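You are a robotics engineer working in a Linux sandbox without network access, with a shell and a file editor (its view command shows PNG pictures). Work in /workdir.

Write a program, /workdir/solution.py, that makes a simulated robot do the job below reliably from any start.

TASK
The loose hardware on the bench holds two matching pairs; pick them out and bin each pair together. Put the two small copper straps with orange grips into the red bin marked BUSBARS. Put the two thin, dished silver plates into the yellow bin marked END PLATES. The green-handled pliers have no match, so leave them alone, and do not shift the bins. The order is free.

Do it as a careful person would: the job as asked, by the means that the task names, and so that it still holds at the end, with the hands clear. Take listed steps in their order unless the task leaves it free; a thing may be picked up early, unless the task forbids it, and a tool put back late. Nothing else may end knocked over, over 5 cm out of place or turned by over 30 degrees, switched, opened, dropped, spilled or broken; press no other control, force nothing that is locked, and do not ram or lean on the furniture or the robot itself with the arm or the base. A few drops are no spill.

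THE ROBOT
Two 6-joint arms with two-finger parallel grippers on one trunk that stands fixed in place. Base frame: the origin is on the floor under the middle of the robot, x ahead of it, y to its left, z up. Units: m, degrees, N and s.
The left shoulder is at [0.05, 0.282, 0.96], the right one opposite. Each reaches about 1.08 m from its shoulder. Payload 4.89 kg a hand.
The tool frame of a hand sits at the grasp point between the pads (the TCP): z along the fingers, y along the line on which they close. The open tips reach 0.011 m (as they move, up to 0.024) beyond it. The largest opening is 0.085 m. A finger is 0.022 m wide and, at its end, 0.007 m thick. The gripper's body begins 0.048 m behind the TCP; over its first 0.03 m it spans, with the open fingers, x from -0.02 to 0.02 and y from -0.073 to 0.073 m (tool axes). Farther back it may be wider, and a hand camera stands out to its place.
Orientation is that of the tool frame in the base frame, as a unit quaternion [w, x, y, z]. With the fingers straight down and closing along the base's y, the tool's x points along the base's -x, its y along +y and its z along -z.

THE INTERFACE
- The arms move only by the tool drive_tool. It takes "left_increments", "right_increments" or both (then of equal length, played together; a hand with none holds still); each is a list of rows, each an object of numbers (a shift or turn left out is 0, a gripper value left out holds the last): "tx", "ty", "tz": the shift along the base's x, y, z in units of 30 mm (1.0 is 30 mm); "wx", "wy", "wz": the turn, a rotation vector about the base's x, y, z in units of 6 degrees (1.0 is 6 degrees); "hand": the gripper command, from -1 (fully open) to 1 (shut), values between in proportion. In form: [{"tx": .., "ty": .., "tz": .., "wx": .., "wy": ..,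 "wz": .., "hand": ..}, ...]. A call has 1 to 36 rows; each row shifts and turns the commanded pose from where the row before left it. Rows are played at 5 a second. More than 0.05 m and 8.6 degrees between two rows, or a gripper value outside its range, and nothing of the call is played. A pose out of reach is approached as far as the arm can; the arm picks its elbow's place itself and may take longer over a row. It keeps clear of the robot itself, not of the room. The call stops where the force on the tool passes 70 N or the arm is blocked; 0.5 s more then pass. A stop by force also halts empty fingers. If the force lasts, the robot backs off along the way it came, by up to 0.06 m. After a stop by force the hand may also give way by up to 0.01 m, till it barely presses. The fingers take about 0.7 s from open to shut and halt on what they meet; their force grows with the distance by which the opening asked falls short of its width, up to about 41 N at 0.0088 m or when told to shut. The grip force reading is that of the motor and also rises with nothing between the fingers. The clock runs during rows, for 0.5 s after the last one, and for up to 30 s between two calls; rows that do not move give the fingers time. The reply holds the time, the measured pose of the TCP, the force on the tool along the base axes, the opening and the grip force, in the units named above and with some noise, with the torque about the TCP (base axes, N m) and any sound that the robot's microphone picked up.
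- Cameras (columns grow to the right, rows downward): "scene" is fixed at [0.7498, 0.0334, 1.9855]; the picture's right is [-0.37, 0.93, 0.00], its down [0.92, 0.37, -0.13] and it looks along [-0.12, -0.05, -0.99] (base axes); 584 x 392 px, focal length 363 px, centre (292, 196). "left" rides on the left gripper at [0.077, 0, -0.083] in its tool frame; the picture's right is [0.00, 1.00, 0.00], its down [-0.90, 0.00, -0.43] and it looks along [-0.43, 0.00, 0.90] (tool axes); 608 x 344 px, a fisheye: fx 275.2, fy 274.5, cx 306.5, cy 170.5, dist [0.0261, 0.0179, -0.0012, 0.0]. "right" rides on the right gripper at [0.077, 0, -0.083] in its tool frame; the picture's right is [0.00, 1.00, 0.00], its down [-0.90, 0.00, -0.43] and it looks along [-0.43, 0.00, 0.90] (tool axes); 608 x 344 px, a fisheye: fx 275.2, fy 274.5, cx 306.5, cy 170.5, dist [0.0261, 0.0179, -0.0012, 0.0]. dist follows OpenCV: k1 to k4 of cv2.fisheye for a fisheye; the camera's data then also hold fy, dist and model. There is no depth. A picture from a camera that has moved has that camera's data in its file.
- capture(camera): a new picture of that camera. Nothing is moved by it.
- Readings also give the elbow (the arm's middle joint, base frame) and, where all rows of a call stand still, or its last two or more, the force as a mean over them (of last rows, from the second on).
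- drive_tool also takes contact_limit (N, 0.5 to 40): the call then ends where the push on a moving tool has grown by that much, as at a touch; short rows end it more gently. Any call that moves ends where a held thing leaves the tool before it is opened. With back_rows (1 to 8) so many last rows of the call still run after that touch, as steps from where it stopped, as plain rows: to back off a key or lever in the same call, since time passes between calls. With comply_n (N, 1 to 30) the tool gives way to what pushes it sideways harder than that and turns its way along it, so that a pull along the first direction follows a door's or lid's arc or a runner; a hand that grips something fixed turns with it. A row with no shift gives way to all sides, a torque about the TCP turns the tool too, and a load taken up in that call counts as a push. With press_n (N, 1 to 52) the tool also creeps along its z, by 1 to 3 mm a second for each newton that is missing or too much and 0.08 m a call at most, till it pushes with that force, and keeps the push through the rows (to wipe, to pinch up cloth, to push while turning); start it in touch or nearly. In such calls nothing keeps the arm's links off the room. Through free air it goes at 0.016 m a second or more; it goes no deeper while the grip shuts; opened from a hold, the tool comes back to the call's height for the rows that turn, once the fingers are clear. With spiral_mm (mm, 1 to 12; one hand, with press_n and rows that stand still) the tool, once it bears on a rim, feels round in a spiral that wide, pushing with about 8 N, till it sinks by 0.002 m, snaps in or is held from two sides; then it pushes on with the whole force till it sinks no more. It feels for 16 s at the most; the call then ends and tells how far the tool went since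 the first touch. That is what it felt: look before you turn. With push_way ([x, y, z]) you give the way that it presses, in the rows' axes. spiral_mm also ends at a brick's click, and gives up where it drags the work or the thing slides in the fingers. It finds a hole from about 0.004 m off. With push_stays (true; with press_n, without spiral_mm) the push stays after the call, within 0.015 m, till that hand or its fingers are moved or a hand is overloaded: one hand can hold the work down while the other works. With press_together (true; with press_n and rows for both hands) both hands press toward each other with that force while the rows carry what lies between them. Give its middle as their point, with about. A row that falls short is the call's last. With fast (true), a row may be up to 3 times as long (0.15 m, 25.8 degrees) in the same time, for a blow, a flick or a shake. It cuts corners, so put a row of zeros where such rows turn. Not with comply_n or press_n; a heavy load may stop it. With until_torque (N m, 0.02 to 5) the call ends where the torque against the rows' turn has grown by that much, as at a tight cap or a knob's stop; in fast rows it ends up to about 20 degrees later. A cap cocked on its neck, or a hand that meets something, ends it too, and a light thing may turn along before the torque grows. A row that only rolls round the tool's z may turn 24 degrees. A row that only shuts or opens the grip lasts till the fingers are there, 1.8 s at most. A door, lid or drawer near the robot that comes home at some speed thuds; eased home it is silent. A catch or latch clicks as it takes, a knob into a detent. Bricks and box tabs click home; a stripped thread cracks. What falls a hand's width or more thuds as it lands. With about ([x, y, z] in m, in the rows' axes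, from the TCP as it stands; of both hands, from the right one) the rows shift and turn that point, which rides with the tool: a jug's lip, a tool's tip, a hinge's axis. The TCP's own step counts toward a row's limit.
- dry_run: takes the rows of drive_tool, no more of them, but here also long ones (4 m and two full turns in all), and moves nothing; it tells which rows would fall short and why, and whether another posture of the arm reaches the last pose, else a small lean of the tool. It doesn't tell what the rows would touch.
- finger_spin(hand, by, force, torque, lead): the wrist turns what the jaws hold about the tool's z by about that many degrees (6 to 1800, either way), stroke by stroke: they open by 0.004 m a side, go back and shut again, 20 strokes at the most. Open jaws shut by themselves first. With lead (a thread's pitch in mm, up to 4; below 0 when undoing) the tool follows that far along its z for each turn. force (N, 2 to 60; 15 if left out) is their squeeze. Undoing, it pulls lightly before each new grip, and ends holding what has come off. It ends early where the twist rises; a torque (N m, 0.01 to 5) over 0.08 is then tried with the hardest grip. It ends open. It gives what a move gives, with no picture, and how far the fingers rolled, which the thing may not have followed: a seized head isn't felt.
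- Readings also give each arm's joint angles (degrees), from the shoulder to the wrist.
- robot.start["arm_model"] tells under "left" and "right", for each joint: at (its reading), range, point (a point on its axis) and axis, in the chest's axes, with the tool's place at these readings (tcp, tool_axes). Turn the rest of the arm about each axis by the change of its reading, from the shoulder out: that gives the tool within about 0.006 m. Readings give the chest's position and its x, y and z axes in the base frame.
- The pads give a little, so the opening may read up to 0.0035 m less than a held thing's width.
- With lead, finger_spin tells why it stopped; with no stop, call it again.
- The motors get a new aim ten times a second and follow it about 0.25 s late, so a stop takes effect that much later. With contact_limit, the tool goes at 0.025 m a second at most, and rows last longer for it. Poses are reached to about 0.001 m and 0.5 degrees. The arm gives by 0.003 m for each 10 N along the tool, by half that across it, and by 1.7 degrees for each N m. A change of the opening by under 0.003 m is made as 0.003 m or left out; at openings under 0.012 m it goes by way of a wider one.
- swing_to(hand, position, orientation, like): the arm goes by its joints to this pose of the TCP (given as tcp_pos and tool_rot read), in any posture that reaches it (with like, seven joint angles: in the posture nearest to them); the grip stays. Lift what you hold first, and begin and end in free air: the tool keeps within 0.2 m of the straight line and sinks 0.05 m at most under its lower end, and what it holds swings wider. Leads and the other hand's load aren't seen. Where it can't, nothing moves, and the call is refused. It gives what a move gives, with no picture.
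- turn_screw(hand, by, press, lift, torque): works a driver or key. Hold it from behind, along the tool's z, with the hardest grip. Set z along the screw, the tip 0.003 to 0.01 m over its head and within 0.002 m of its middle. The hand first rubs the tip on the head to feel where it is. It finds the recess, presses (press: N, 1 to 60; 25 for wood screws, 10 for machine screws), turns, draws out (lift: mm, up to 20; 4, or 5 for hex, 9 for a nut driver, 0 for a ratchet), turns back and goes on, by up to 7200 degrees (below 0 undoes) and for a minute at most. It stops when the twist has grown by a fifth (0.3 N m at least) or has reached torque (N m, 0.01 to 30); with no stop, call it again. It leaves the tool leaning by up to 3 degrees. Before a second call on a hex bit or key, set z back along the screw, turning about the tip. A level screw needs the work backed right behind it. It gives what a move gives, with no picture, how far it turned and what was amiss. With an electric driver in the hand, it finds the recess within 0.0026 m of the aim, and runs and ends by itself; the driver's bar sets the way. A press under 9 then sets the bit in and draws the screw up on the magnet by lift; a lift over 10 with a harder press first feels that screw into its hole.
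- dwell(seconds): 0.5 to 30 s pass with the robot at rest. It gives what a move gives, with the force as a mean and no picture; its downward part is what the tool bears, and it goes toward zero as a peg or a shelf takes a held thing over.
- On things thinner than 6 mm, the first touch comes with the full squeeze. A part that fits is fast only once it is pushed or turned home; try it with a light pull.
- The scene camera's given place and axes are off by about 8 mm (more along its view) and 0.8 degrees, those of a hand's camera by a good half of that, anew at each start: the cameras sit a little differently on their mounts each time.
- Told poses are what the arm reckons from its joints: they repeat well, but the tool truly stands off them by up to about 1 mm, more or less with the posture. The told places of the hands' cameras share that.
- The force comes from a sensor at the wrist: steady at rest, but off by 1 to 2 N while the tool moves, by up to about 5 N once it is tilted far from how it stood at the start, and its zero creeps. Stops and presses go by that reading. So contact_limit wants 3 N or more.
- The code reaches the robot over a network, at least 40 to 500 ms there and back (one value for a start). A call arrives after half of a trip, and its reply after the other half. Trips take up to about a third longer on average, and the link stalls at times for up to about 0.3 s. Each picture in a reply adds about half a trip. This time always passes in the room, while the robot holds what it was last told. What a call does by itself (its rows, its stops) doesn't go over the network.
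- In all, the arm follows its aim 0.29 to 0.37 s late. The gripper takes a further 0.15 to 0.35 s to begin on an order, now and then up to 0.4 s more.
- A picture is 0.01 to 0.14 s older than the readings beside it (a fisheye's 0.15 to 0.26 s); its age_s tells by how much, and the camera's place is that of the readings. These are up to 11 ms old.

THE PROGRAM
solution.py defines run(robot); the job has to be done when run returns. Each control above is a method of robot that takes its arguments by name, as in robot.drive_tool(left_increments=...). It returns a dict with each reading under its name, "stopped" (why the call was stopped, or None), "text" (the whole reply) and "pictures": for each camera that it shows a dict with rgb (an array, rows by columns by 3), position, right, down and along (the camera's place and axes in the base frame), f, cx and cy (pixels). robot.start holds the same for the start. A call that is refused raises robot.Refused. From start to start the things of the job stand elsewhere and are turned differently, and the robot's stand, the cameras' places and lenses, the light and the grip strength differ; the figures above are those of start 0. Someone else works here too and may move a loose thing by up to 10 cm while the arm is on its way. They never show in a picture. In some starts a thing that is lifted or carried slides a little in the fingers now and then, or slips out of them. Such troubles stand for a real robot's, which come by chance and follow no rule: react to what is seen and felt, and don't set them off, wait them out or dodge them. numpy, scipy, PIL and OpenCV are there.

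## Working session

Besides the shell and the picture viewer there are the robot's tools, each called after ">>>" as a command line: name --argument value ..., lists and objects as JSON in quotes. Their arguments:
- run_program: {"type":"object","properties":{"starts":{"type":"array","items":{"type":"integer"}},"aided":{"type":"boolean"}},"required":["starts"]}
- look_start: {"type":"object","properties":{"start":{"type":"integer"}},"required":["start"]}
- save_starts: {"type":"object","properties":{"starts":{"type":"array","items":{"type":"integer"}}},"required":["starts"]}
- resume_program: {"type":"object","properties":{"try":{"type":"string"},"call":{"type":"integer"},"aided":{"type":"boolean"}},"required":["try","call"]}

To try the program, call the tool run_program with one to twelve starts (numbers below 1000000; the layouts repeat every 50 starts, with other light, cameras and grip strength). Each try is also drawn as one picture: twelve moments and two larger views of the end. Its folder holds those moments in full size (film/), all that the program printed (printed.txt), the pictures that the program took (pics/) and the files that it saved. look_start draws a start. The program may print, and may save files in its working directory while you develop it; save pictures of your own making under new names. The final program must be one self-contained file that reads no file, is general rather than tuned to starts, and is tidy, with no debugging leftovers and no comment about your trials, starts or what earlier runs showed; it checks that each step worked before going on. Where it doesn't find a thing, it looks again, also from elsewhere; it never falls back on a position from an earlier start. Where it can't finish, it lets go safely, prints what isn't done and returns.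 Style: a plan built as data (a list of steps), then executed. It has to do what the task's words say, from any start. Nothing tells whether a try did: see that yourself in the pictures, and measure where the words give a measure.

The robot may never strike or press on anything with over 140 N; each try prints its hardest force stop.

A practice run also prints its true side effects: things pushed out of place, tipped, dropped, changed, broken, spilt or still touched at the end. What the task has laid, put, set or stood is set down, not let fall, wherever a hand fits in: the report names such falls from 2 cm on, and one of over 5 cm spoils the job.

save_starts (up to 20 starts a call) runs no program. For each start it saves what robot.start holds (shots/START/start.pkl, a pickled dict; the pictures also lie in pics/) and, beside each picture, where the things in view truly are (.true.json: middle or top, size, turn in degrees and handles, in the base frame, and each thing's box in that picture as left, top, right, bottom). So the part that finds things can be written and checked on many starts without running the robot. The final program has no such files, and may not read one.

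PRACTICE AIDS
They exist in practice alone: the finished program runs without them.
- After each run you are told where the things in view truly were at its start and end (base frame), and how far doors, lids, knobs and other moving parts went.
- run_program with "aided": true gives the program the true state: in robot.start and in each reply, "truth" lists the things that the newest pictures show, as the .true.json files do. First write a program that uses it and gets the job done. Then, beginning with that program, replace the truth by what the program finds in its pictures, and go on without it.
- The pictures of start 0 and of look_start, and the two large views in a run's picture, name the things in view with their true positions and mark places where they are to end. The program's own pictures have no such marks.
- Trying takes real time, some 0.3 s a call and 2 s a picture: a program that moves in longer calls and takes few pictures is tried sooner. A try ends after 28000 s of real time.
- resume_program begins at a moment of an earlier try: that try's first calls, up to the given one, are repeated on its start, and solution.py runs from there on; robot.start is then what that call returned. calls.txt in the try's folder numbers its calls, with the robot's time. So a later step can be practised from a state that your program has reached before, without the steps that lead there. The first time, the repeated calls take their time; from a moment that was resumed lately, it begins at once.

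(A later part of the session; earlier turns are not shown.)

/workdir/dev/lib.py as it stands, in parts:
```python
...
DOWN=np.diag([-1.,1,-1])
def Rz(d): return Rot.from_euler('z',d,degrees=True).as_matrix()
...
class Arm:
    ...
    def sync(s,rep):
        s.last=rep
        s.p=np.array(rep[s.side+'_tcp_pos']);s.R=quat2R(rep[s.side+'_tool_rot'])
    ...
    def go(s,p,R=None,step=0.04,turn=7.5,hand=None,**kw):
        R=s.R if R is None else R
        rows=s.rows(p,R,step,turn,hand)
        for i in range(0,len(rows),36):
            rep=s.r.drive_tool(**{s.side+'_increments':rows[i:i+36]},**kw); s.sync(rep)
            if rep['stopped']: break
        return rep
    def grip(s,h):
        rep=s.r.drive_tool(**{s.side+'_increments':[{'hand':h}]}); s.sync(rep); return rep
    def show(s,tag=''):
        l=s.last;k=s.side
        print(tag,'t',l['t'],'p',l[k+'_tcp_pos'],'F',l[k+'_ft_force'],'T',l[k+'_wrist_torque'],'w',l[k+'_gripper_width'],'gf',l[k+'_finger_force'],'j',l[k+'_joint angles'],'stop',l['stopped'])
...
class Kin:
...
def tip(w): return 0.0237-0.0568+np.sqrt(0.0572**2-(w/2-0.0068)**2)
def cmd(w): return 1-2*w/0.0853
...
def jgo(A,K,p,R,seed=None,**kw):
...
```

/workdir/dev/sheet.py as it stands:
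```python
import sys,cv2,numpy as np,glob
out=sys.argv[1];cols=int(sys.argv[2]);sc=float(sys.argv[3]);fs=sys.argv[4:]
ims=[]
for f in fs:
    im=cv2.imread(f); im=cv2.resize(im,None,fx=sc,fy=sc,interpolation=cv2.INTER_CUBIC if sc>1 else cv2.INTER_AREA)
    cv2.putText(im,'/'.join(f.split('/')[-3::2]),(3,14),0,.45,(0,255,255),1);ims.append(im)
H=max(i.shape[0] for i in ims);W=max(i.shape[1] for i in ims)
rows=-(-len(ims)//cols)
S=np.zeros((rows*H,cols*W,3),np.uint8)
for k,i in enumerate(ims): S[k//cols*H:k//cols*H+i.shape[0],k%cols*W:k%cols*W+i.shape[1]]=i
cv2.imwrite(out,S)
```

>>> run_program --starts '[0]' --aided true

```text
start 0: the program ran to its end; ended at 38 s after 21 calls; force stops 0; side effects: none; picture: runs/010_start0/film.png
truly, at the start (base frame, m): copper busbar middle [0.795, 0.319, 0.867], turned 110.0 degrees; parts bin middle [0.929, 0.102, 0.922], turned 4.0 degrees; copper busbar middle [0.624, -0.133, 0.867], turned -110.0 degrees; end plate middle [0.695, 0.086, 0.863], turned -169.0 degrees; parts bin middle [0.92, -0.131, 0.922], turned -90.0 degrees; end plate middle [0.754, -0.321, 0.863], turned -103.0 degrees
truly, at the end (base frame, m): copper busbar middle [0.795, 0.319, 0.867], turned 110.0 degrees; parts bin middle [0.929, 0.102, 0.922], turned 4.0 degrees; copper busbar middle [0.624, -0.133, 0.867], turned -110.0 degrees; end plate middle [0.627, 0.051, 0.863], turned 162.0 degrees; parts bin middle [0.92, -0.131, 0.922], turned -90.0 degrees; end plate middle [0.754, -0.321, 0.863], turned -103.0 degrees; pliers middle [0.721, 0.431, 0.868], turned 0.0 degrees
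truly, parts that move: tester power switch turns from 0 (shut) to 90 (open) degrees: 0 at the start, 0 to 0 on the way, 0 at the end; tester mode dial turns from 0 (shut) to 100 (open) degrees: 0 at the start, 0 to 0 on the way, 0 at the end; tester start button slides from 0 (shut) to 5 (open) mm: -0 at the start, -0 to -0 on the way, -0 at the end
 t 8.1 p [0.695, 0.0853, 0.9655] F [-0.1, 0.0, 0.2] T [0.01, 0.0, 0.0] w 0.0799 gf 0.0 j [29.0, 46.8, 0.0, 49.6, 96.7, 90.1, 108.1] stop None
touch t 11.3 p [0.6952, 0.0856, 0.8788] F [0.2, -0.5, 1.0] T [0.08, 0.01, 0.0] w 0.0804 gf 0.5 j [29.0, 49.9, 0.0, 56.8, 106.7, 90.0, 108.1] stop stopped in row 7 (right hand): the force on the tool changed by as much as was asked; the commanded pose now lies on the row's line, as far along as the tool got
drag 0.695 0.086 11 t 12.3 p [0.6954, 0.0857, 0.8785] F [0.4, -3.4, 7.3] T [0.04, 0.14, 0.0] w 0.0808 gf 2.9 j [29.0, 50.0, 0.0, 56.6, 106.6, 90.0, 108.1] stop None
[([0.695, 0.086, 0.863], -169.0, 0)]
drag 0.695 0.086 71 t 16.2 p [0.695, 0.0868, 0.8739] F [0.2, -0.3, 9.9] T [0.0, 0.05, -0.13] w 0.0804 gf 4.4 j [29.0, 50.1, 0.0, 57.4, 107.8, 89.8, 48.3] stop None
[([0.695, 0.086, 0.863], -169.0, 0)]
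drag 0.695 0.086 11 t 20.9 p [0.6952, 0.0857, 0.852] F [1.0, -0.3, 19.6] T [-0.12, 0.18, 0.21] w 0.0864 gf 7.0 j [29.0, 51.3, 0.0, 58.4, 109.8, 89.8, 107.3] stop None
[([0.694, 0.087, 0.863], -176.0, 0)]
drag 0.66 0.02 71 t 25.7 p [0.6612, 0.0191, 0.8518] F [-1.7, -2.1, 14.0] T [0.09, 0.07, 0.01] w 0.0864 gf 6.1 j [25.8, 42.1, 0.0, 75.4, 117.6, 90.0, 45.3] stop None
[([0.664, 0.025, 0.863], -129.0, 0)]
drag 0.66 0.2 91 t 29.2 p [0.6602, 0.1999, 0.8524] F [-0.1, -3.4, 12.2] T [0.29, 0.14, 0.09] w 0.086 gf 4.4 j [37.1, 60.0, 0.0, 41.6, 101.8, 90.3, 35.9] stop None
[([0.661, 0.203, 0.863], -109.0, 0)]
drag 0.622 0.05 0 t 33.9 p [0.6212, 0.0505, 0.8517] F [-3.6, -0.2, 17.9] T [-0.1, 0.16, 0.0] w 0.0868 gf 9.0 j [29.3, 40.5, 0.0, 78.5, 119.3, 89.6, 119.3] stop None
[([0.627, 0.051, 0.863], 162.0, 0)]
[([0.627, 0.051, 0.863], 162.0, 0)]
```

```bash
cd /workdir; cat runs/010_start0/printed.txt | cut -c1-170
```

```text
 t 8.1 p [0.695, 0.0853, 0.9655] F [-0.1, 0.0, 0.2] T [0.01, 0.0, 0.0] w 0.0799 gf 0.0 j [29.0, 46.8, 0.0, 49.6, 96.7, 90.1, 108.1] stop None
touch t 11.3 p [0.6952, 0.0856, 0.8788] F [0.2, -0.5, 1.0] T [0.08, 0.01, 0.0] w 0.0804 gf 0.5 j [29.0, 49.9, 0.0, 56.8, 106.7, 90.0, 108.1] stop stopped in row 7 (right 
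drag 0.695 0.086 11 t 12.3 p [0.6954, 0.0857, 0.8785] F [0.4, -3.4, 7.3] T [0.04, 0.14, 0.0] w 0.0808 gf 2.9 j [29.0, 50.0, 0.0, 56.6, 106.6, 90.0, 108.1] stop None
[([0.695, 0.086, 0.863], -169.0, 0)]
drag 0.695 0.086 71 t 16.2 p [0.695, 0.0868, 0.8739] F [0.2, -0.3, 9.9] T [0.0, 0.05, -0.13] w 0.0804 gf 4.4 j [29.0, 50.1, 0.0, 57.4, 107.8, 89.8, 48.3] stop None
[([0.695, 0.086, 0.863], -169.0, 0)]
drag 0.695 0.086 11 t 20.9 p [0.6952, 0.0857, 0.852] F [1.0, -0.3, 19.6] T [-0.12, 0.18, 0.21] w 0.0864 gf 7.0 j [29.0, 51.3, 0.0, 58.4, 109.8, 89.8, 107.3] stop None
[([0.694, 0.087, 0.863], -176.0, 0)]
drag 0.66 0.02 71 t 25.7 p [0.6612, 0.0191, 0.8518] F [-1.7, -2.1, 14.0] T [0.09, 0.07, 0.01] w 0.0864 gf 6.1 j [25.8, 42.1, 0.0, 75.4, 117.6, 90.0, 45.3] stop None
[([0.664, 0.025, 0.863], -129.0, 0)]
drag 0.66 0.2 91 t 29.2 p [0.6602, 0.1999, 0.8524] F [-0.1, -3.4, 12.2] T [0.29, 0.14, 0.09] w 0.086 gf 4.4 j [37.1, 60.0, 0.0, 41.6, 101.8, 90.3, 35.9] stop None
[([0.661, 0.203, 0.863], -109.0, 0)]
drag 0.622 0.05 0 t 33.9 p [0.6212, 0.0505, 0.8517] F [-3.6, -0.2, 17.9] T [-0.1, 0.16, 0.0] w 0.0868 gf 9.0 j [29.3, 40.5, 0.0, 78.5, 119.3, 89.6, 119.3] stop None
[([0.627, 0.051, 0.863], 162.0, 0)]
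[([0.627, 0.051, 0.863], 162.0, 0)]
```

>>> save_starts --starts '[50,51,52,53,54,55,56,57,58,59,60,61,62,63,64,65,66,67,68,69]'

```text
shots/50: start.pkl, pics/000_scene.true.json, pics/000_right.true.json, pics/000_left.true.json
shots/51: start.pkl, pics/000_scene.true.json, pics/000_right.true.json, pics/000_left.true.json
shots/52: start.pkl, pics/000_scene.true.json, pics/000_right.true.json, pics/000_left.true.json
shots/53: start.pkl, pics/000_scene.true.json, pics/000_right.true.json, pics/000_left.true.json
shots/54: start.pkl, pics/000_scene.true.json, pics/000_right.true.json, pics/000_left.true.json
shots/55: start.pkl, pics/000_scene.true.json, pics/000_right.true.json, pics/000_left.true.json
shots/56: start.pkl, pics/000_scene.true.json, pics/000_right.true.json, pics/000_left.true.json
shots/57: start.pkl, pics/000_scene.true.json, pics/000_right.true.json, pics/000_left.true.json
shots/58: start.pkl, pics/000_scene.true.json, pics/000_right.true.json, pics/000_left.true.json
shots/59: start.pkl, pics/000_scene.true.json, pics/000_right.true.json, pics/000_left.true.json
shots/60: start.pkl, pics/000_scene.true.json, pics/000_right.true.json, pics/000_left.true.json
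shots/61: start.pkl, pics/000_scene.true.json, pics/000_right.true.json, pics/000_left.true.json
shots/62: start.pkl, pics/000_scene.true.json, pics/000_right.true.json, pics/000_left.true.json
shots/63: start.pkl, pics/000_scene.true.json, pics/000_right.true.json, pics/000_left.true.json
shots/64: start.pkl, pics/000_scene.true.json, pics/000_right.true.json, pics/000_left.true.json
shots/65: start.pkl, pics/000_scene.true.json, pics/000_right.true.json, pics/000_left.true.json
shots/66: start.pkl, pics/000_scene.true.json, pics/000_right.true.json, pics/000_left.true.json
shots/67: start.pkl, pics/000_scene.true.json, pics/000_right.true.json, pics/000_left.true.json
shots/68: start.pkl, pics/000_scene.true.json, pics/000_right.true.json, pics/000_left.true.json
shots/69: start.pkl, pics/000_scene.true.json, pics/000_right.true.json, pics/000_left.true.json
```

>>> save_starts --starts '[100,101,102,103,104,105,106,107,108,109,110,111,112,113,114,115,116,117,118,119]'

```text
shots/100: start.pkl, pics/000_scene.true.json, pics/000_right.true.json, pics/000_left.true.json
shots/101: start.pkl, pics/000_scene.true.json, pics/000_right.true.json, pics/000_left.true.json
shots/102: start.pkl, pics/000_scene.true.json, pics/000_right.true.json, pics/000_left.true.json
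shots/103: start.pkl, pics/000_scene.true.json, pics/000_right.true.json, pics/000_left.true.json
shots/104: start.pkl, pics/000_scene.true.json, pics/000_right.true.json, pics/000_left.true.json
shots/105: start.pkl, pics/000_scene.true.json, pics/000_right.true.json, pics/000_left.true.json
shots/106: start.pkl, pics/000_scene.true.json, pics/000_right.true.json, pics/000_left.true.json
shots/107: start.pkl, pics/000_scene.true.json, pics/000_right.true.json, pics/000_left.true.json
shots/108: start.pkl, pics/000_scene.true.json, pics/000_right.true.json, pics/000_left.true.json
shots/109: start.pkl, pics/000_scene.true.json, pics/000_right.true.json, pics/000_left.true.json
shots/110: start.pkl, pics/000_scene.true.json, pics/000_right.true.json, pics/000_left.true.json
shots/111: start.pkl, pics/000_scene.true.json, pics/000_right.true.json, pics/000_left.true.json
shots/112: start.pkl, pics/000_scene.true.json, pics/000_right.true.json, pics/000_left.true.json
shots/113: start.pkl, pics/000_scene.true.json, pics/000_right.true.json, pics/000_left.true.json
shots/114: start.pkl, pics/000_scene.true.json, pics/000_right.true.json, pics/000_left.true.json
shots/115: start.pkl, pics/000_scene.true.json, pics/000_right.true.json, pics/000_left.true.json
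shots/116: start.pkl, pics/000_scene.true.json, pics/000_right.true.json, pics/000_left.true.json
shots/117: start.pkl, pics/000_scene.true.json, pics/000_right.true.json, pics/000_left.true.json
shots/118: start.pkl, pics/000_scene.true.json, pics/000_right.true.json, pics/000_left.true.json
shots/119: start.pkl, pics/000_scene.true.json, pics/000_right.true.json, pics/000_left.true.json
```

```bash
cd /workdir; cat dev/lib.py > solution.py; cat >> solution.py <<'E'
def tr(robot):
    r=robot.capture(camera='right')
    t=[t for t in r['truth'] if t['centre'][1]>-0.2 and t['name'] in 'end plate'][0]
    print('      ',t['centre'],t['yaw']%180,t['tilt']);return np.array(t['centre']),t['yaw']%180
def run(robot):
    L=Arm(robot,'left');A=Arm(robot,'right');K=Kin(robot.start,'right')
    L.go([0.4,0.55,1.25],DOWN)
    c=np.array([0.695,0.086,0.866]);a=11
    for w,f in [(0.04,12),(0.052,12),(0.052,20),(0.062,12)]:
        c[2]=0.866;R=Rz(a-90)@DOWN
        jgo(A,K,c+[0,0,0.08],R);A.grip(cmd(w))
        A.go(c+[0,0,tip(w)+0.006],R)
        A.go(c+[0,0,tip(w)-0.005],R,step=0.002,contact_limit=4);A.show('\ntouch %g %g'%(w,f))
        def drag(x,y,a,**k):
            A.go([x,y,A.p[2]],Rz(a-90)@DOWN,press_n=f,**k);A.show('drag %.3f %.3f %g'%(x,y,a));return tr(robot)
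        drag(c[0],c[1],a)
        drag(0.68,-0.01,a+45,step=0.01,turn=4)
        drag(0.68,0.14,a+90,step=0.01,turn=4)
        drag(0.68,0.0,a,step=0.01,turn=4)
        drag(0.68,0.086,a,step=0.02,turn=4)
        A.go(A.p+[0,0,0.02],step=0.005);A.go(A.p+[0,0,0.08]);c,a=tr(robot);a=(a+90)%180-90
E
```

```text
(no output)
```

>>> run_program --starts '[0]' --aided true

```text
start 0: the program crashed; ended at 58 s after 37 calls; force stops 0; side effects: none; picture: runs/013_start0/film.png
truly, at the start (base frame, m): copper busbar middle [0.795, 0.319, 0.867], turned 110.0 degrees; parts bin middle [0.929, 0.102, 0.922], turned 4.0 degrees; copper busbar middle [0.624, -0.133, 0.867], turned -110.0 degrees; end plate middle [0.695, 0.086, 0.863], turned -169.0 degrees; parts bin middle [0.92, -0.131, 0.922], turned -90.0 degrees; end plate middle [0.754, -0.321, 0.863], turned -103.0 degrees
truly, at the end (base frame, m): copper busbar middle [0.795, 0.319, 0.867], turned 110.0 degrees; parts bin middle [0.929, 0.102, 0.922], turned 4.0 degrees; copper busbar middle [0.624, -0.133, 0.867], turned -110.0 degrees; end plate middle [0.692, 0.122, 0.863], turned -77.0 degrees; parts bin middle [0.92, -0.131, 0.922], turned -90.0 degrees; end plate middle [0.754, -0.321, 0.863], turned -103.0 degrees; pliers middle [0.721, 0.431, 0.868], turned 0.0 degrees; tester power switch middle [1.105, 0.078, 0.918], turned to 0.0 degrees (shut 0.0, open 90.0); tester mode dial middle [1.105, 0.012, 0.918], turned to 0.0 degrees (shut 0.0, open 100.0)
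truly, parts that move: tester power switch turns from 0 (shut) to 90 (open) degrees: 0 at the start, 0 to 0 on the way, 0 at the end; tester mode dial turns from 0 (shut) to 100 (open) degrees: 0 at the start, 0 to 0 on the way, 0 at the end; tester start button slides from 0 (shut) to 5 (open) mm: -0 at the start, -0 to -0 on the way, -0 at the end

drag 0.680 0.000 11 t 22.3 p [0.6798, 0.1381, 0.8889] F [-0.2, 0.0, -0.2] T [0.01, -0.05, 0.02] w 0.0396 gf 0.0 j [32.9, 53.4, 0.0, 48.8, 102.0, 90.6, 22.0] stop stopped in row 2 (right hand): the held thing left the tool; the commanded pose is now the measured one
       [0.68, 0.134, 0.863] 96.0 0
drag 0.680 0.086 11 t 27.9 p [0.6808, 0.0865, 0.8883] F [1.5, 2.1, 10.2] T [-0.05, -0.11, 0.17] w 0.04 gf 1.0 j [29.6, 47.8, 0.0, 59.4, 107.4, 89.9, 108.1] stop None
       [0.693, 0.113, 0.863] 81.0 0
       [0.693, 0.113, 0.863] 81.0 0

touch 0.052 12 t 38.9 p [0.6928, 0.1137, 0.8867] F [-0.1, -0.5, 0.9] T [0.11, 0.0, 0.01] w 0.0517 gf 0.1 j [30.9, 52.2, 0.0, 51.3, 103.6, 90.1, 39.7] stop stopped in row 6 (right hand): the force on the tool changed by as much as was asked; the commanded pose now lies on the row's line, as far along as the tool got
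drag 0.693 0.113 81 t 39.8 p [0.6928, 0.1134, 0.8865] F [-2.0, 0.6, 9.5] T [0.03, 0.08, 0.01] w 0.0519 gf 1.3 j [30.8, 52.2, 0.0, 51.5, 103.8, 90.0, 39.7] stop None
       [0.693, 0.113, 0.863] 81.0 0
drag 0.680 -0.010 126 t 43.3 p [0.6819, -0.0088, 0.8862] F [3.6, 6.3, 12.6] T [0.25, 0.21, -0.15] w 0.0524 gf 3.0 j [23.0, 40.1, 0.0, 73.5, 113.6, 89.7, -12.6] stop None
       [0.678, 0.016, 0.863] 120.0 0
drag 0.680 0.140 171 t 47.2 p [0.6799, 0.1364, 0.8863] F [0.0, -5.2, 11.9] T [0.1, -0.02, -0.03] w 0.0524 gf 3.0 j [32.9, 53.0, 0.0, 50.0, 103.5, 90.8, -48.0] stop None
       [0.664, 0.151, 0.863] 164.0 0
drag 0.680 0.000 81 t 52.8 p [0.6798, 0.0029, 0.8861] F [0.3, 3.4, 12.3] T [0.23, 0.12, 0.11] w 0.0528 gf 3.4 j [23.9, 40.6, 0.0, 72.8, 113.8, 89.5, 32.3] stop None
       [0.692, 0.046, 0.863] 104.0 0
drag 0.680 0.086 81 t 54.7 p [0.6798, 0.0829, 0.8863] F [1.0, -4.6, 11.0] T [-0.07, 0.15, 0.02] w 0.0524 gf 3.5 j [29.5, 47.6, 0.0, 60.0, 107.6, 90.4, 39.0] stop None
       [0.692, 0.121, 0.863] 103.0 0
       [0.692, 0.122, 0.863] 103.0 0
Traceback (most recent call last):
  File "solution.py", line 123, in run
    jgo(A,K,c+[0,0,0.08],R);A.grip(cmd(w))
    ~~~^^^^^^^^^^^^^^^^^^^^
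  File "solution.py", line 98, in jgo
    q0=jq(A);q=K.ik(np.array(p),R,q0 if seed is None else seed);assert q is not None
                                                                       ^^^^^^^^^^^^^
AssertionError
```

```bash
cd /workdir; cat runs/011_start0/printed.txt | cut -c1-125
```

```text
cat: runs/011_start0/printed.txt: No such file or directory
```

```bash
cd /workdir; cat runs/013_start0/printed.txt | cut -c1-125 | head -16
```

```text
touch 0.04 12 t 13.1 p [0.6947, 0.0861, 0.8884] F [-0.1, 0.1, 0.6] T [-0.02, -0.02, 0.01] w 0.04 gf 0.2 j [29.0, 49.5, 0.0, 5
drag 0.695 0.086 11 t 14.0 p [0.6949, 0.0861, 0.8883] F [-1.0, -0.9, 9.0] T [-0.05, 0.11, 0.01] w 0.04 gf 0.5 j [29.0, 49.5, 
       [0.695, 0.086, 0.863] 11.0 0
drag 0.680 -0.010 56 t 17.3 p [0.682, -0.0082, 0.8882] F [2.4, 4.7, 11.0] T [0.19, 0.15, -0.06] w 0.0407 gf 2.7 j [23.1, 39.9
       [0.684, -0.006, 0.863] 54.0 0
drag 0.680 0.140 101 t 21.2 p [0.6797, 0.1368, 0.8881] F [-1.4, -4.9, 12.0] T [-0.11, 0.1, -0.03] w 0.0407 gf 3.1 j [33.0, 53
       [0.68, 0.134, 0.863] 96.0 0
drag 0.680 0.000 11 t 22.3 p [0.6798, 0.1381, 0.8889] F [-0.2, 0.0, -0.2] T [0.01, -0.05, 0.02] w 0.0396 gf 0.0 j [32.9, 53.4
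       [0.68, 0.134, 0.863] 96.0 0
drag 0.680 0.086 11 t 27.9 p [0.6808, 0.0865, 0.8883] F [1.5, 2.1, 10.2] T [-0.05, -0.11, 0.17] w 0.04 gf 1.0 j [29.6, 47.8, 
       [0.693, 0.113, 0.863] 81.0 0
       [0.693, 0.113, 0.863] 81.0 0

touch 0.052 12 t 38.9 p [0.6928, 0.1137, 0.8867] F [-0.1, -0.5, 0.9] T [0.11, 0.0, 0.01] w 0.0517 gf 0.1 j [30.9, 52.2, 0.0, 
drag 0.693 0.113 81 t 39.8 p [0.6928, 0.1134, 0.8865] F [-2.0, 0.6, 9.5] T [0.03, 0.08, 0.01] w 0.0519 gf 1.3 j [30.8, 52.2, 
```

```bash
cd /workdir; cat dev/lib.py > solution.py; cat >> solution.py <<'E'
def tr(robot):
    r=robot.capture(camera='right')
    t=[t for t in r['truth'] if t['centre'][1]>-0.2 and t['name'] in 'end plate'][0]
    return np.array(t['centre']),(t['yaw']+90)%180-90
def run(robot):
    L=Arm(robot,'left');A=Arm(robot,'right');K=Kin(robot.start,'right')
    L.go([0.4,0.55,1.25],DOWN)
    c=np.array([0.695,0.086,0.866]);a=11
    for w,f,kind,length in [(0.04,12,'orbit',0.3),(0.04,22,'orbit',0.3),(0.04,22,'orbit',0.15),(0.04,22,'zig',0.3),(0.04,22,'zig',0.15),(0.04,12,'zig',0.3),(0.025,22,'zig',0.3),(0.05,22,'zig',0.15),(0.05,22,'orbit',0.15),(0.04,30,'zig',0.15),(0.04,22,'zig',0.08)]:
        c[2]=0.866;R=Rz(a-90)@DOWN
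        jgo(A,K,c+[0,0,0.06],R,hand=None) if 0 else jgo(A,K,c+[0,0,0.06],R);A.grip(cmd(w))
        A.go(c+[0,0,tip(w)+0.006],R)
        A.go(c+[0,0,tip(w)-0.005],R,step=0.002,contact_limit=4)
        da=60 if a<30 else -60
        n=int(length/0.01) if length>0.1 else 15;t=np.linspace(0,1,n+1);g=np.array([0.685,0.07])
        P=c[:2]+(g-c[:2])*t[:,None]
        if kind=='orbit':
            k=round(length/0.15);P=P+0.024*np.c_[np.cos(2*np.pi*k*t)-1,np.sin(2*np.pi*k*t)]*[0.9,1.1]
        else: P[:,1]+=np.interp(t,[0,.25,.75,1],[0,-length/4,length/4,0])
        rows=[{}]*3+[dict(tx=float(d[0]/.03),ty=float(d[1]/.03),wz=da/n/6) for d in np.diff(P,axis=0)]
        A.sync(robot.drive_tool(right_increments=rows,press_n=f));l=A.last
        A.go(A.p+[0,0,0.015],step=0.005);s2=A.last['stopped'];A.go(A.p+[0,0,0.05]);c2,a2=tr(robot)
        print(w,f,kind,length,'turn',(a2-a+90)%180-90,'of',da,'slip',((c2[:2]-g)*1000).round(),'z',l['right_tcp_pos'][2],l['right_ft_force'],l['right_wrist_torque'],l['stopped'],s2)
        a=a+((a2-a+90)%180-90);c=c2
E
```

```text
(no output)
```

>>> run_program --starts '[0]' --aided true

```text
start 0: the program ran to its end; ended at 170 s after 100 calls; force stops 0; side effects: none; picture: runs/014_start0/film.png
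truly, at the start (base frame, m): copper busbar middle [0.795, 0.319, 0.867], turned 110.0 degrees; parts bin middle [0.929, 0.102, 0.922], turned 4.0 degrees; copper busbar middle [0.624, -0.133, 0.867], turned -110.0 degrees; end plate middle [0.695, 0.086, 0.863], turned -169.0 degrees; parts bin middle [0.92, -0.131, 0.922], turned -90.0 degrees; end plate middle [0.754, -0.321, 0.863], turned -103.0 degrees
truly, at the end (base frame, m): copper busbar middle [0.795, 0.319, 0.867], turned 110.0 degrees; parts bin middle [0.929, 0.102, 0.922], turned 4.0 degrees; copper busbar middle [0.624, -0.133, 0.867], turned -110.0 degrees; end plate middle [0.69, 0.07, 0.863], turned -141.0 degrees; parts bin middle [0.92, -0.131, 0.922], turned -90.0 degrees; end plate middle [0.754, -0.321, 0.863], turned -103.0 degrees; pliers middle [0.721, 0.431, 0.868], turned 0.0 degrees; tester power switch middle [1.105, 0.078, 0.918], turned to 0.0 degrees (shut 0.0, open 90.0); tester mode dial middle [1.105, 0.012, 0.918], turned to 0.0 degrees (shut 0.0, open 100.0); tester start button middle [1.105, -0.051, 0.913], slid to -0.0 (shut 0.0, open 0.005)
truly, parts that move: tester power switch turns from 0 (shut) to 90 (open) degrees: 0 at the start, 0 to 0 on the way, 0 at the end; tester mode dial turns from 0 (shut) to 100 (open) degrees: 0 at the start, 0 to 0 on the way, 0 at the end; tester start button slides from 0 (shut) to 5 (open) mm: -0 at the start, -0 to -0 on the way, -0 at the end
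0.04 12 orbit 0.3 turn 58.0 of 60 slip [0. 0.] z 0.8888 [0.7, -1.5, 11.1] [-0.03, 0.05, 0.0] None None
0.04 22 orbit 0.3 turn -58.0 of -60 slip [5. 0.] z 0.8884 [-1.9, -5.4, 20.9] [-0.1, 0.3, 0.07] None None
0.04 22 orbit 0.15 turn 55.0 of 60 slip [ 3. -1.] z 0.8888 [0.5, -3.0, 21.1] [-0.2, 0.16, 0.01] None stopped in row 3 (right hand): the held thing left the tool; the commanded pose is now the measured one
0.04 22 zig 0.3 turn -53.0 of -60 slip [3. 1.] z 0.8885 [0.4, 4.9, 22.8] [-0.12, 0.17, -0.05] None stopped in row 3 (right hand): the held thing left the tool; the commanded pose is now the measured one
0.04 22 zig 0.15 turn 48.0 of 60 slip [4. 7.] z 0.8879 [-1.6, 5.3, 20.9] [0.37, 0.14, -0.14] None stopped in row 3 (right hand): the held thing left the tool; the commanded pose is now the measured one
0.04 12 zig 0.3 turn -54.0 of -60 slip [3. 5.] z 0.8884 [1.2, 4.4, 11.7] [0.0, 0.02, 0.0] None None
0.025 22 zig 0.3 turn 56.0 of 60 slip [2. 6.] z 0.8896 [0.6, 8.3, 21.6] [0.2, 0.08, -0.07] None stopped in row 3 (right hand): the held thing left the tool; the commanded pose is now the measured one
0.05 22 zig 0.15 turn -55.0 of -60 slip [8. 1.] z 0.8857 [-1.5, 0.9, 21.1] [0.02, 0.21, -0.01] None stopped in row 4 (right hand): the held thing left the tool; the commanded pose is now the measured one
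0.05 22 orbit 0.15 turn 56.0 of 60 slip [ 1. -3.] z 0.8875 [0.3, -2.6, 22.2] [0.49, 0.18, -0.02] None stopped in row 3 (right hand): the held thing left the tool; the commanded pose is now the measured one
0.04 30 zig 0.15 turn -49.0 of -60 slip [7. 4.] z 0.8879 [0.5, 3.7, 30.4] [-0.06, -0.03, -0.06] None stopped in row 4 (right hand): the held thing left the tool; the commanded pose is now the measured one
0.04 22 zig 0.08 turn 24.0 of 60 slip [5. 0.] z 0.8881 [2.4, 5.5, 22.3] [0.21, 0.13, -0.13] None stopped in row 3 (right hand): the held thing left the tool; the commanded pose is now the measured one
```

```bash
cd /workdir; cat dev/lib.py > solution.py; cat >> solution.py <<'E'
def tr(robot):
    r=robot.capture(camera='left')
    t=[t for t in r['truth'] if t['centre'][1]>0.2 and t['name'] in 'copper busbar'][0]
    print('     ',t['centre'],t['yaw'],t['tilt'],t['foot_top_z'])
def run(robot):
    A=Arm(robot,'left');K=Kin(robot.start,'left')
    c=np.array([0.795,0.319,0.86]);R=Rz(20)@DOWN;u=Rz(110)@[1,0,0]
    jgo(A,K,c+[0,0,0.14],R);tr(robot);A.go(c+[0,0,0.06]);tr(robot);A.grip(1)
    for o in [0,0.037]:
        A.go(c+u*o+[0,0,0.045],R)
        A.go(c+u*o+[0,0,0.02],R,step=0.002,contact_limit=4);print(o,A.p[2]-0.0237-0.86)
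        A.go(c+u*o+[0,0,0.05],R)
    A.go(c+[0,0,0.06],R);A.grip(cmd(0.065));A.go(c+[0,0,tip(0.045)+0.005],R,step=0.005);A.show();A.grip(1);A.show();tr(robot)
    A.sync(robot.dwell(seconds=1));A.show()
    A.go(c+[0,0,0.1]);A.sync(robot.dwell(seconds=1));A.show();tr(robot)
    A.go(c+[0,0,tip(0.045)+0.005],R,step=0.01);A.grip(cmd(0.06));tr(robot);A.go(c+[0,0,0.07])
    R=Rz(110)@DOWN
    A.go(c+[0,0,0.07],R);A.grip(cmd(0.05));tr(robot);A.go(c+[0,0,tip(0.025)+0.004],R,step=0.005);A.show();A.grip(1);A.show();tr(robot)
    A.go(c+[0,0,0.1]);A.show();tr(robot)
    A.go(c+[0,0,tip(0.025)+0.004],R,step=0.01);A.grip(cmd(0.04));tr(robot);A.go(c+[0,0,0.07])
E
```

```text
(no output)
```

>>> run_program --starts '[0]' --aided true

```text
start 0: the program ran to its end; ended at 48 s after 37 calls; force stops 0; side effects: none; picture: runs/015_start0/film.png
truly, at the start (base frame, m): copper busbar middle [0.795, 0.319, 0.867], turned 110.0 degrees; parts bin middle [0.929, 0.102, 0.922], turned 4.0 degrees; copper busbar middle [0.624, -0.133, 0.867], turned -110.0 degrees; end plate middle [0.695, 0.086, 0.863], turned -169.0 degrees; parts bin middle [0.92, -0.131, 0.922], turned -90.0 degrees; end plate middle [0.754, -0.321, 0.863], turned -103.0 degrees
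truly, at the end (base frame, m): copper busbar middle [0.795, 0.319, 0.867], turned 110.0 degrees; parts bin middle [0.929, 0.102, 0.922], turned 4.0 degrees; copper busbar middle [0.624, -0.133, 0.867], turned -110.0 degrees; end plate middle [0.695, 0.086, 0.863], turned -169.0 degrees; parts bin middle [0.92, -0.131, 0.922], turned -90.0 degrees; end plate middle [0.754, -0.321, 0.863], turned -103.0 degrees; pliers middle [0.721, 0.431, 0.868], turned 0.0 degrees; battery cell middle [0.974, 0.471, 0.912], turned -90.0 degrees; battery cell middle [1.032, 0.47, 0.912], turned -90.0 degrees; battery cell middle [1.09, 0.469, 0.912], turned -90.0 degrees; cell tray middle [1.09, 0.47, 0.875], turned -90.0 degrees; battery cell middle [1.148, 0.471, 0.912], turned -90.0 degrees; tester power switch middle [1.105, 0.078, 0.918], turned to 0.0 degrees (shut 0.0, open 90.0); cell stack middle [0.925, 0.72, 0.908], turned -88.0 degrees; tester mode dial middle [1.105, 0.012, 0.918], turned to 0.0 degrees (shut 0.0, open 100.0)
truly, parts that move: tester power switch turns from 0 (shut) to 90 (open) degrees: 0 at the start, 0 to 0 on the way, 0 at the end; tester mode dial turns from 0 (shut) to 100 (open) degrees: 0 at the start, 0 to 0 on the way, 0 at the end
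      [0.795, 0.319, 0.867] 110.0 0 [0.86, 0.874]
      [0.795, 0.319, 0.867] 110.0 0 [0.86, 0.874]
0 0.013799999999999923
0.037 0.0028000000000000247
 t 20.7 p [0.7952, 0.319, 0.8868] F [0.4, -0.5, 0.6] T [0.06, 0.05, 0.01] w 0.0657 gf 0.0 j [-2.5, 39.7, 0.0, 74.1, 113.8, 90.1, 17.2] stop None
 t 22.6 p [0.7953, 0.3189, 0.8866] F [0.1, -0.1, -0.5] T [0.0, 0.04, 0.01] w 0.044 gf 40.8 j [-2.6, 39.8, 0.0, 73.8, 113.3, 90.0, 17.5] stop None
      [0.795, 0.319, 0.867] 110.0 0 [0.86, 0.874]
 t 24.5 p [0.7953, 0.3189, 0.8866] F [0.0, -0.1, -0.5] T [0.01, 0.02, 0.01] w 0.044 gf 40.5 j [-2.6, 39.8, 0.0, 73.8, 113.3, 90.0, 17.6] stop None
 t 27.2 p [0.795, 0.3189, 0.9602] F [0.4, -0.5, -0.7] T [0.06, 0.06, -0.01] w 0.044 gf 40.5 j [-2.6, 36.4, 0.0, 68.3, 104.4, 90.0, 17.6] stop None
      [0.795, 0.319, 0.94] 110.0 0 [0.933, 0.947]
      [0.795, 0.319, 0.867] 110.0 0 [0.86, 0.874]
      [0.795, 0.319, 0.867] 110.0 0 [0.86, 0.874]
 t 39.5 p [0.7949, 0.3189, 0.8881] F [-0.1, -0.1, 0.1] T [0.0, -0.01, -0.01] w 0.05 gf 0.0 j [-2.5, 39.8, 0.0, 73.6, 113.0, 90.2, 107.4] stop None
 t 41.1 p [0.7949, 0.3188, 0.888] F [-0.1, -0.2, -0.2] T [0.0, -0.01, -0.01] w 0.0248 gf 40.8 j [-2.5, 39.8, 0.0, 73.7, 113.0, 90.2, 107.4] stop None
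      [0.795, 0.319, 0.867] 110.0 0 [0.86, 0.874]
 t 42.4 p [0.7949, 0.319, 0.9593] F [0.7, 0.1, -0.9] T [-0.03, 0.11, 0.0] w 0.0248 gf 41.0 j [-2.5, 36.4, 0.0, 68.3, 104.2, 90.2, 107.4] stop None
      [0.795, 0.319, 0.936] 110.0 0 [0.929, 0.944]
      [0.795, 0.319, 0.867] 110.0 0 [0.86, 0.874]
```

```bash
cd /workdir; cat runs/015_start0/printed.txt | cut -c1-115;  python dev/sheet.py dev/z.png 3 1 $(ls runs/015_start0/pics/*.png | tail -n +4)
```

```text
      [0.795, 0.319, 0.867] 110.0 0 [0.86, 0.874]
      [0.795, 0.319, 0.867] 110.0 0 [0.86, 0.874]
0 0.013799999999999923
0.037 0.0028000000000000247
 t 20.7 p [0.7952, 0.319, 0.8868] F [0.4, -0.5, 0.6] T [0.06, 0.05, 0.01] w 0.0657 gf 0.0 j [-2.5, 39.7, 0.0, 74.1,
 t 22.6 p [0.7953, 0.3189, 0.8866] F [0.1, -0.1, -0.5] T [0.0, 0.04, 0.01] w 0.044 gf 40.8 j [-2.6, 39.8, 0.0, 73.8
      [0.795, 0.319, 0.867] 110.0 0 [0.86, 0.874]
 t 24.5 p [0.7953, 0.3189, 0.8866] F [0.0, -0.1, -0.5] T [0.01, 0.02, 0.01] w 0.044 gf 40.5 j [-2.6, 39.8, 0.0, 73.
 t 27.2 p [0.795, 0.3189, 0.9602] F [0.4, -0.5, -0.7] T [0.06, 0.06, -0.01] w 0.044 gf 40.5 j [-2.6, 36.4, 0.0, 68.
      [0.795, 0.319, 0.94] 110.0 0 [0.933, 0.947]
      [0.795, 0.319, 0.867] 110.0 0 [0.86, 0.874]
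      [0.795, 0.319, 0.867] 110.0 0 [0.86, 0.874]
 t 39.5 p [0.7949, 0.3189, 0.8881] F [-0.1, -0.1, 0.1] T [0.0, -0.01, -0.01] w 0.05 gf 0.0 j [-2.5, 39.8, 0.0, 73.6
 t 41.1 p [0.7949, 0.3188, 0.888] F [-0.1, -0.2, -0.2] T [0.0, -0.01, -0.01] w 0.0248 gf 40.8 j [-2.5, 39.8, 0.0, 7
      [0.795, 0.319, 0.867] 110.0 0 [0.86, 0.874]
 t 42.4 p [0.7949, 0.319, 0.9593] F [0.7, 0.1, -0.9] T [-0.03, 0.11, 0.0] w 0.0248 gf 41.0 j [-2.5, 36.4, 0.0, 68.3
      [0.795, 0.319, 0.936] 110.0 0 [0.929, 0.944]
      [0.795, 0.319, 0.867] 110.0 0 [0.86, 0.874]
```

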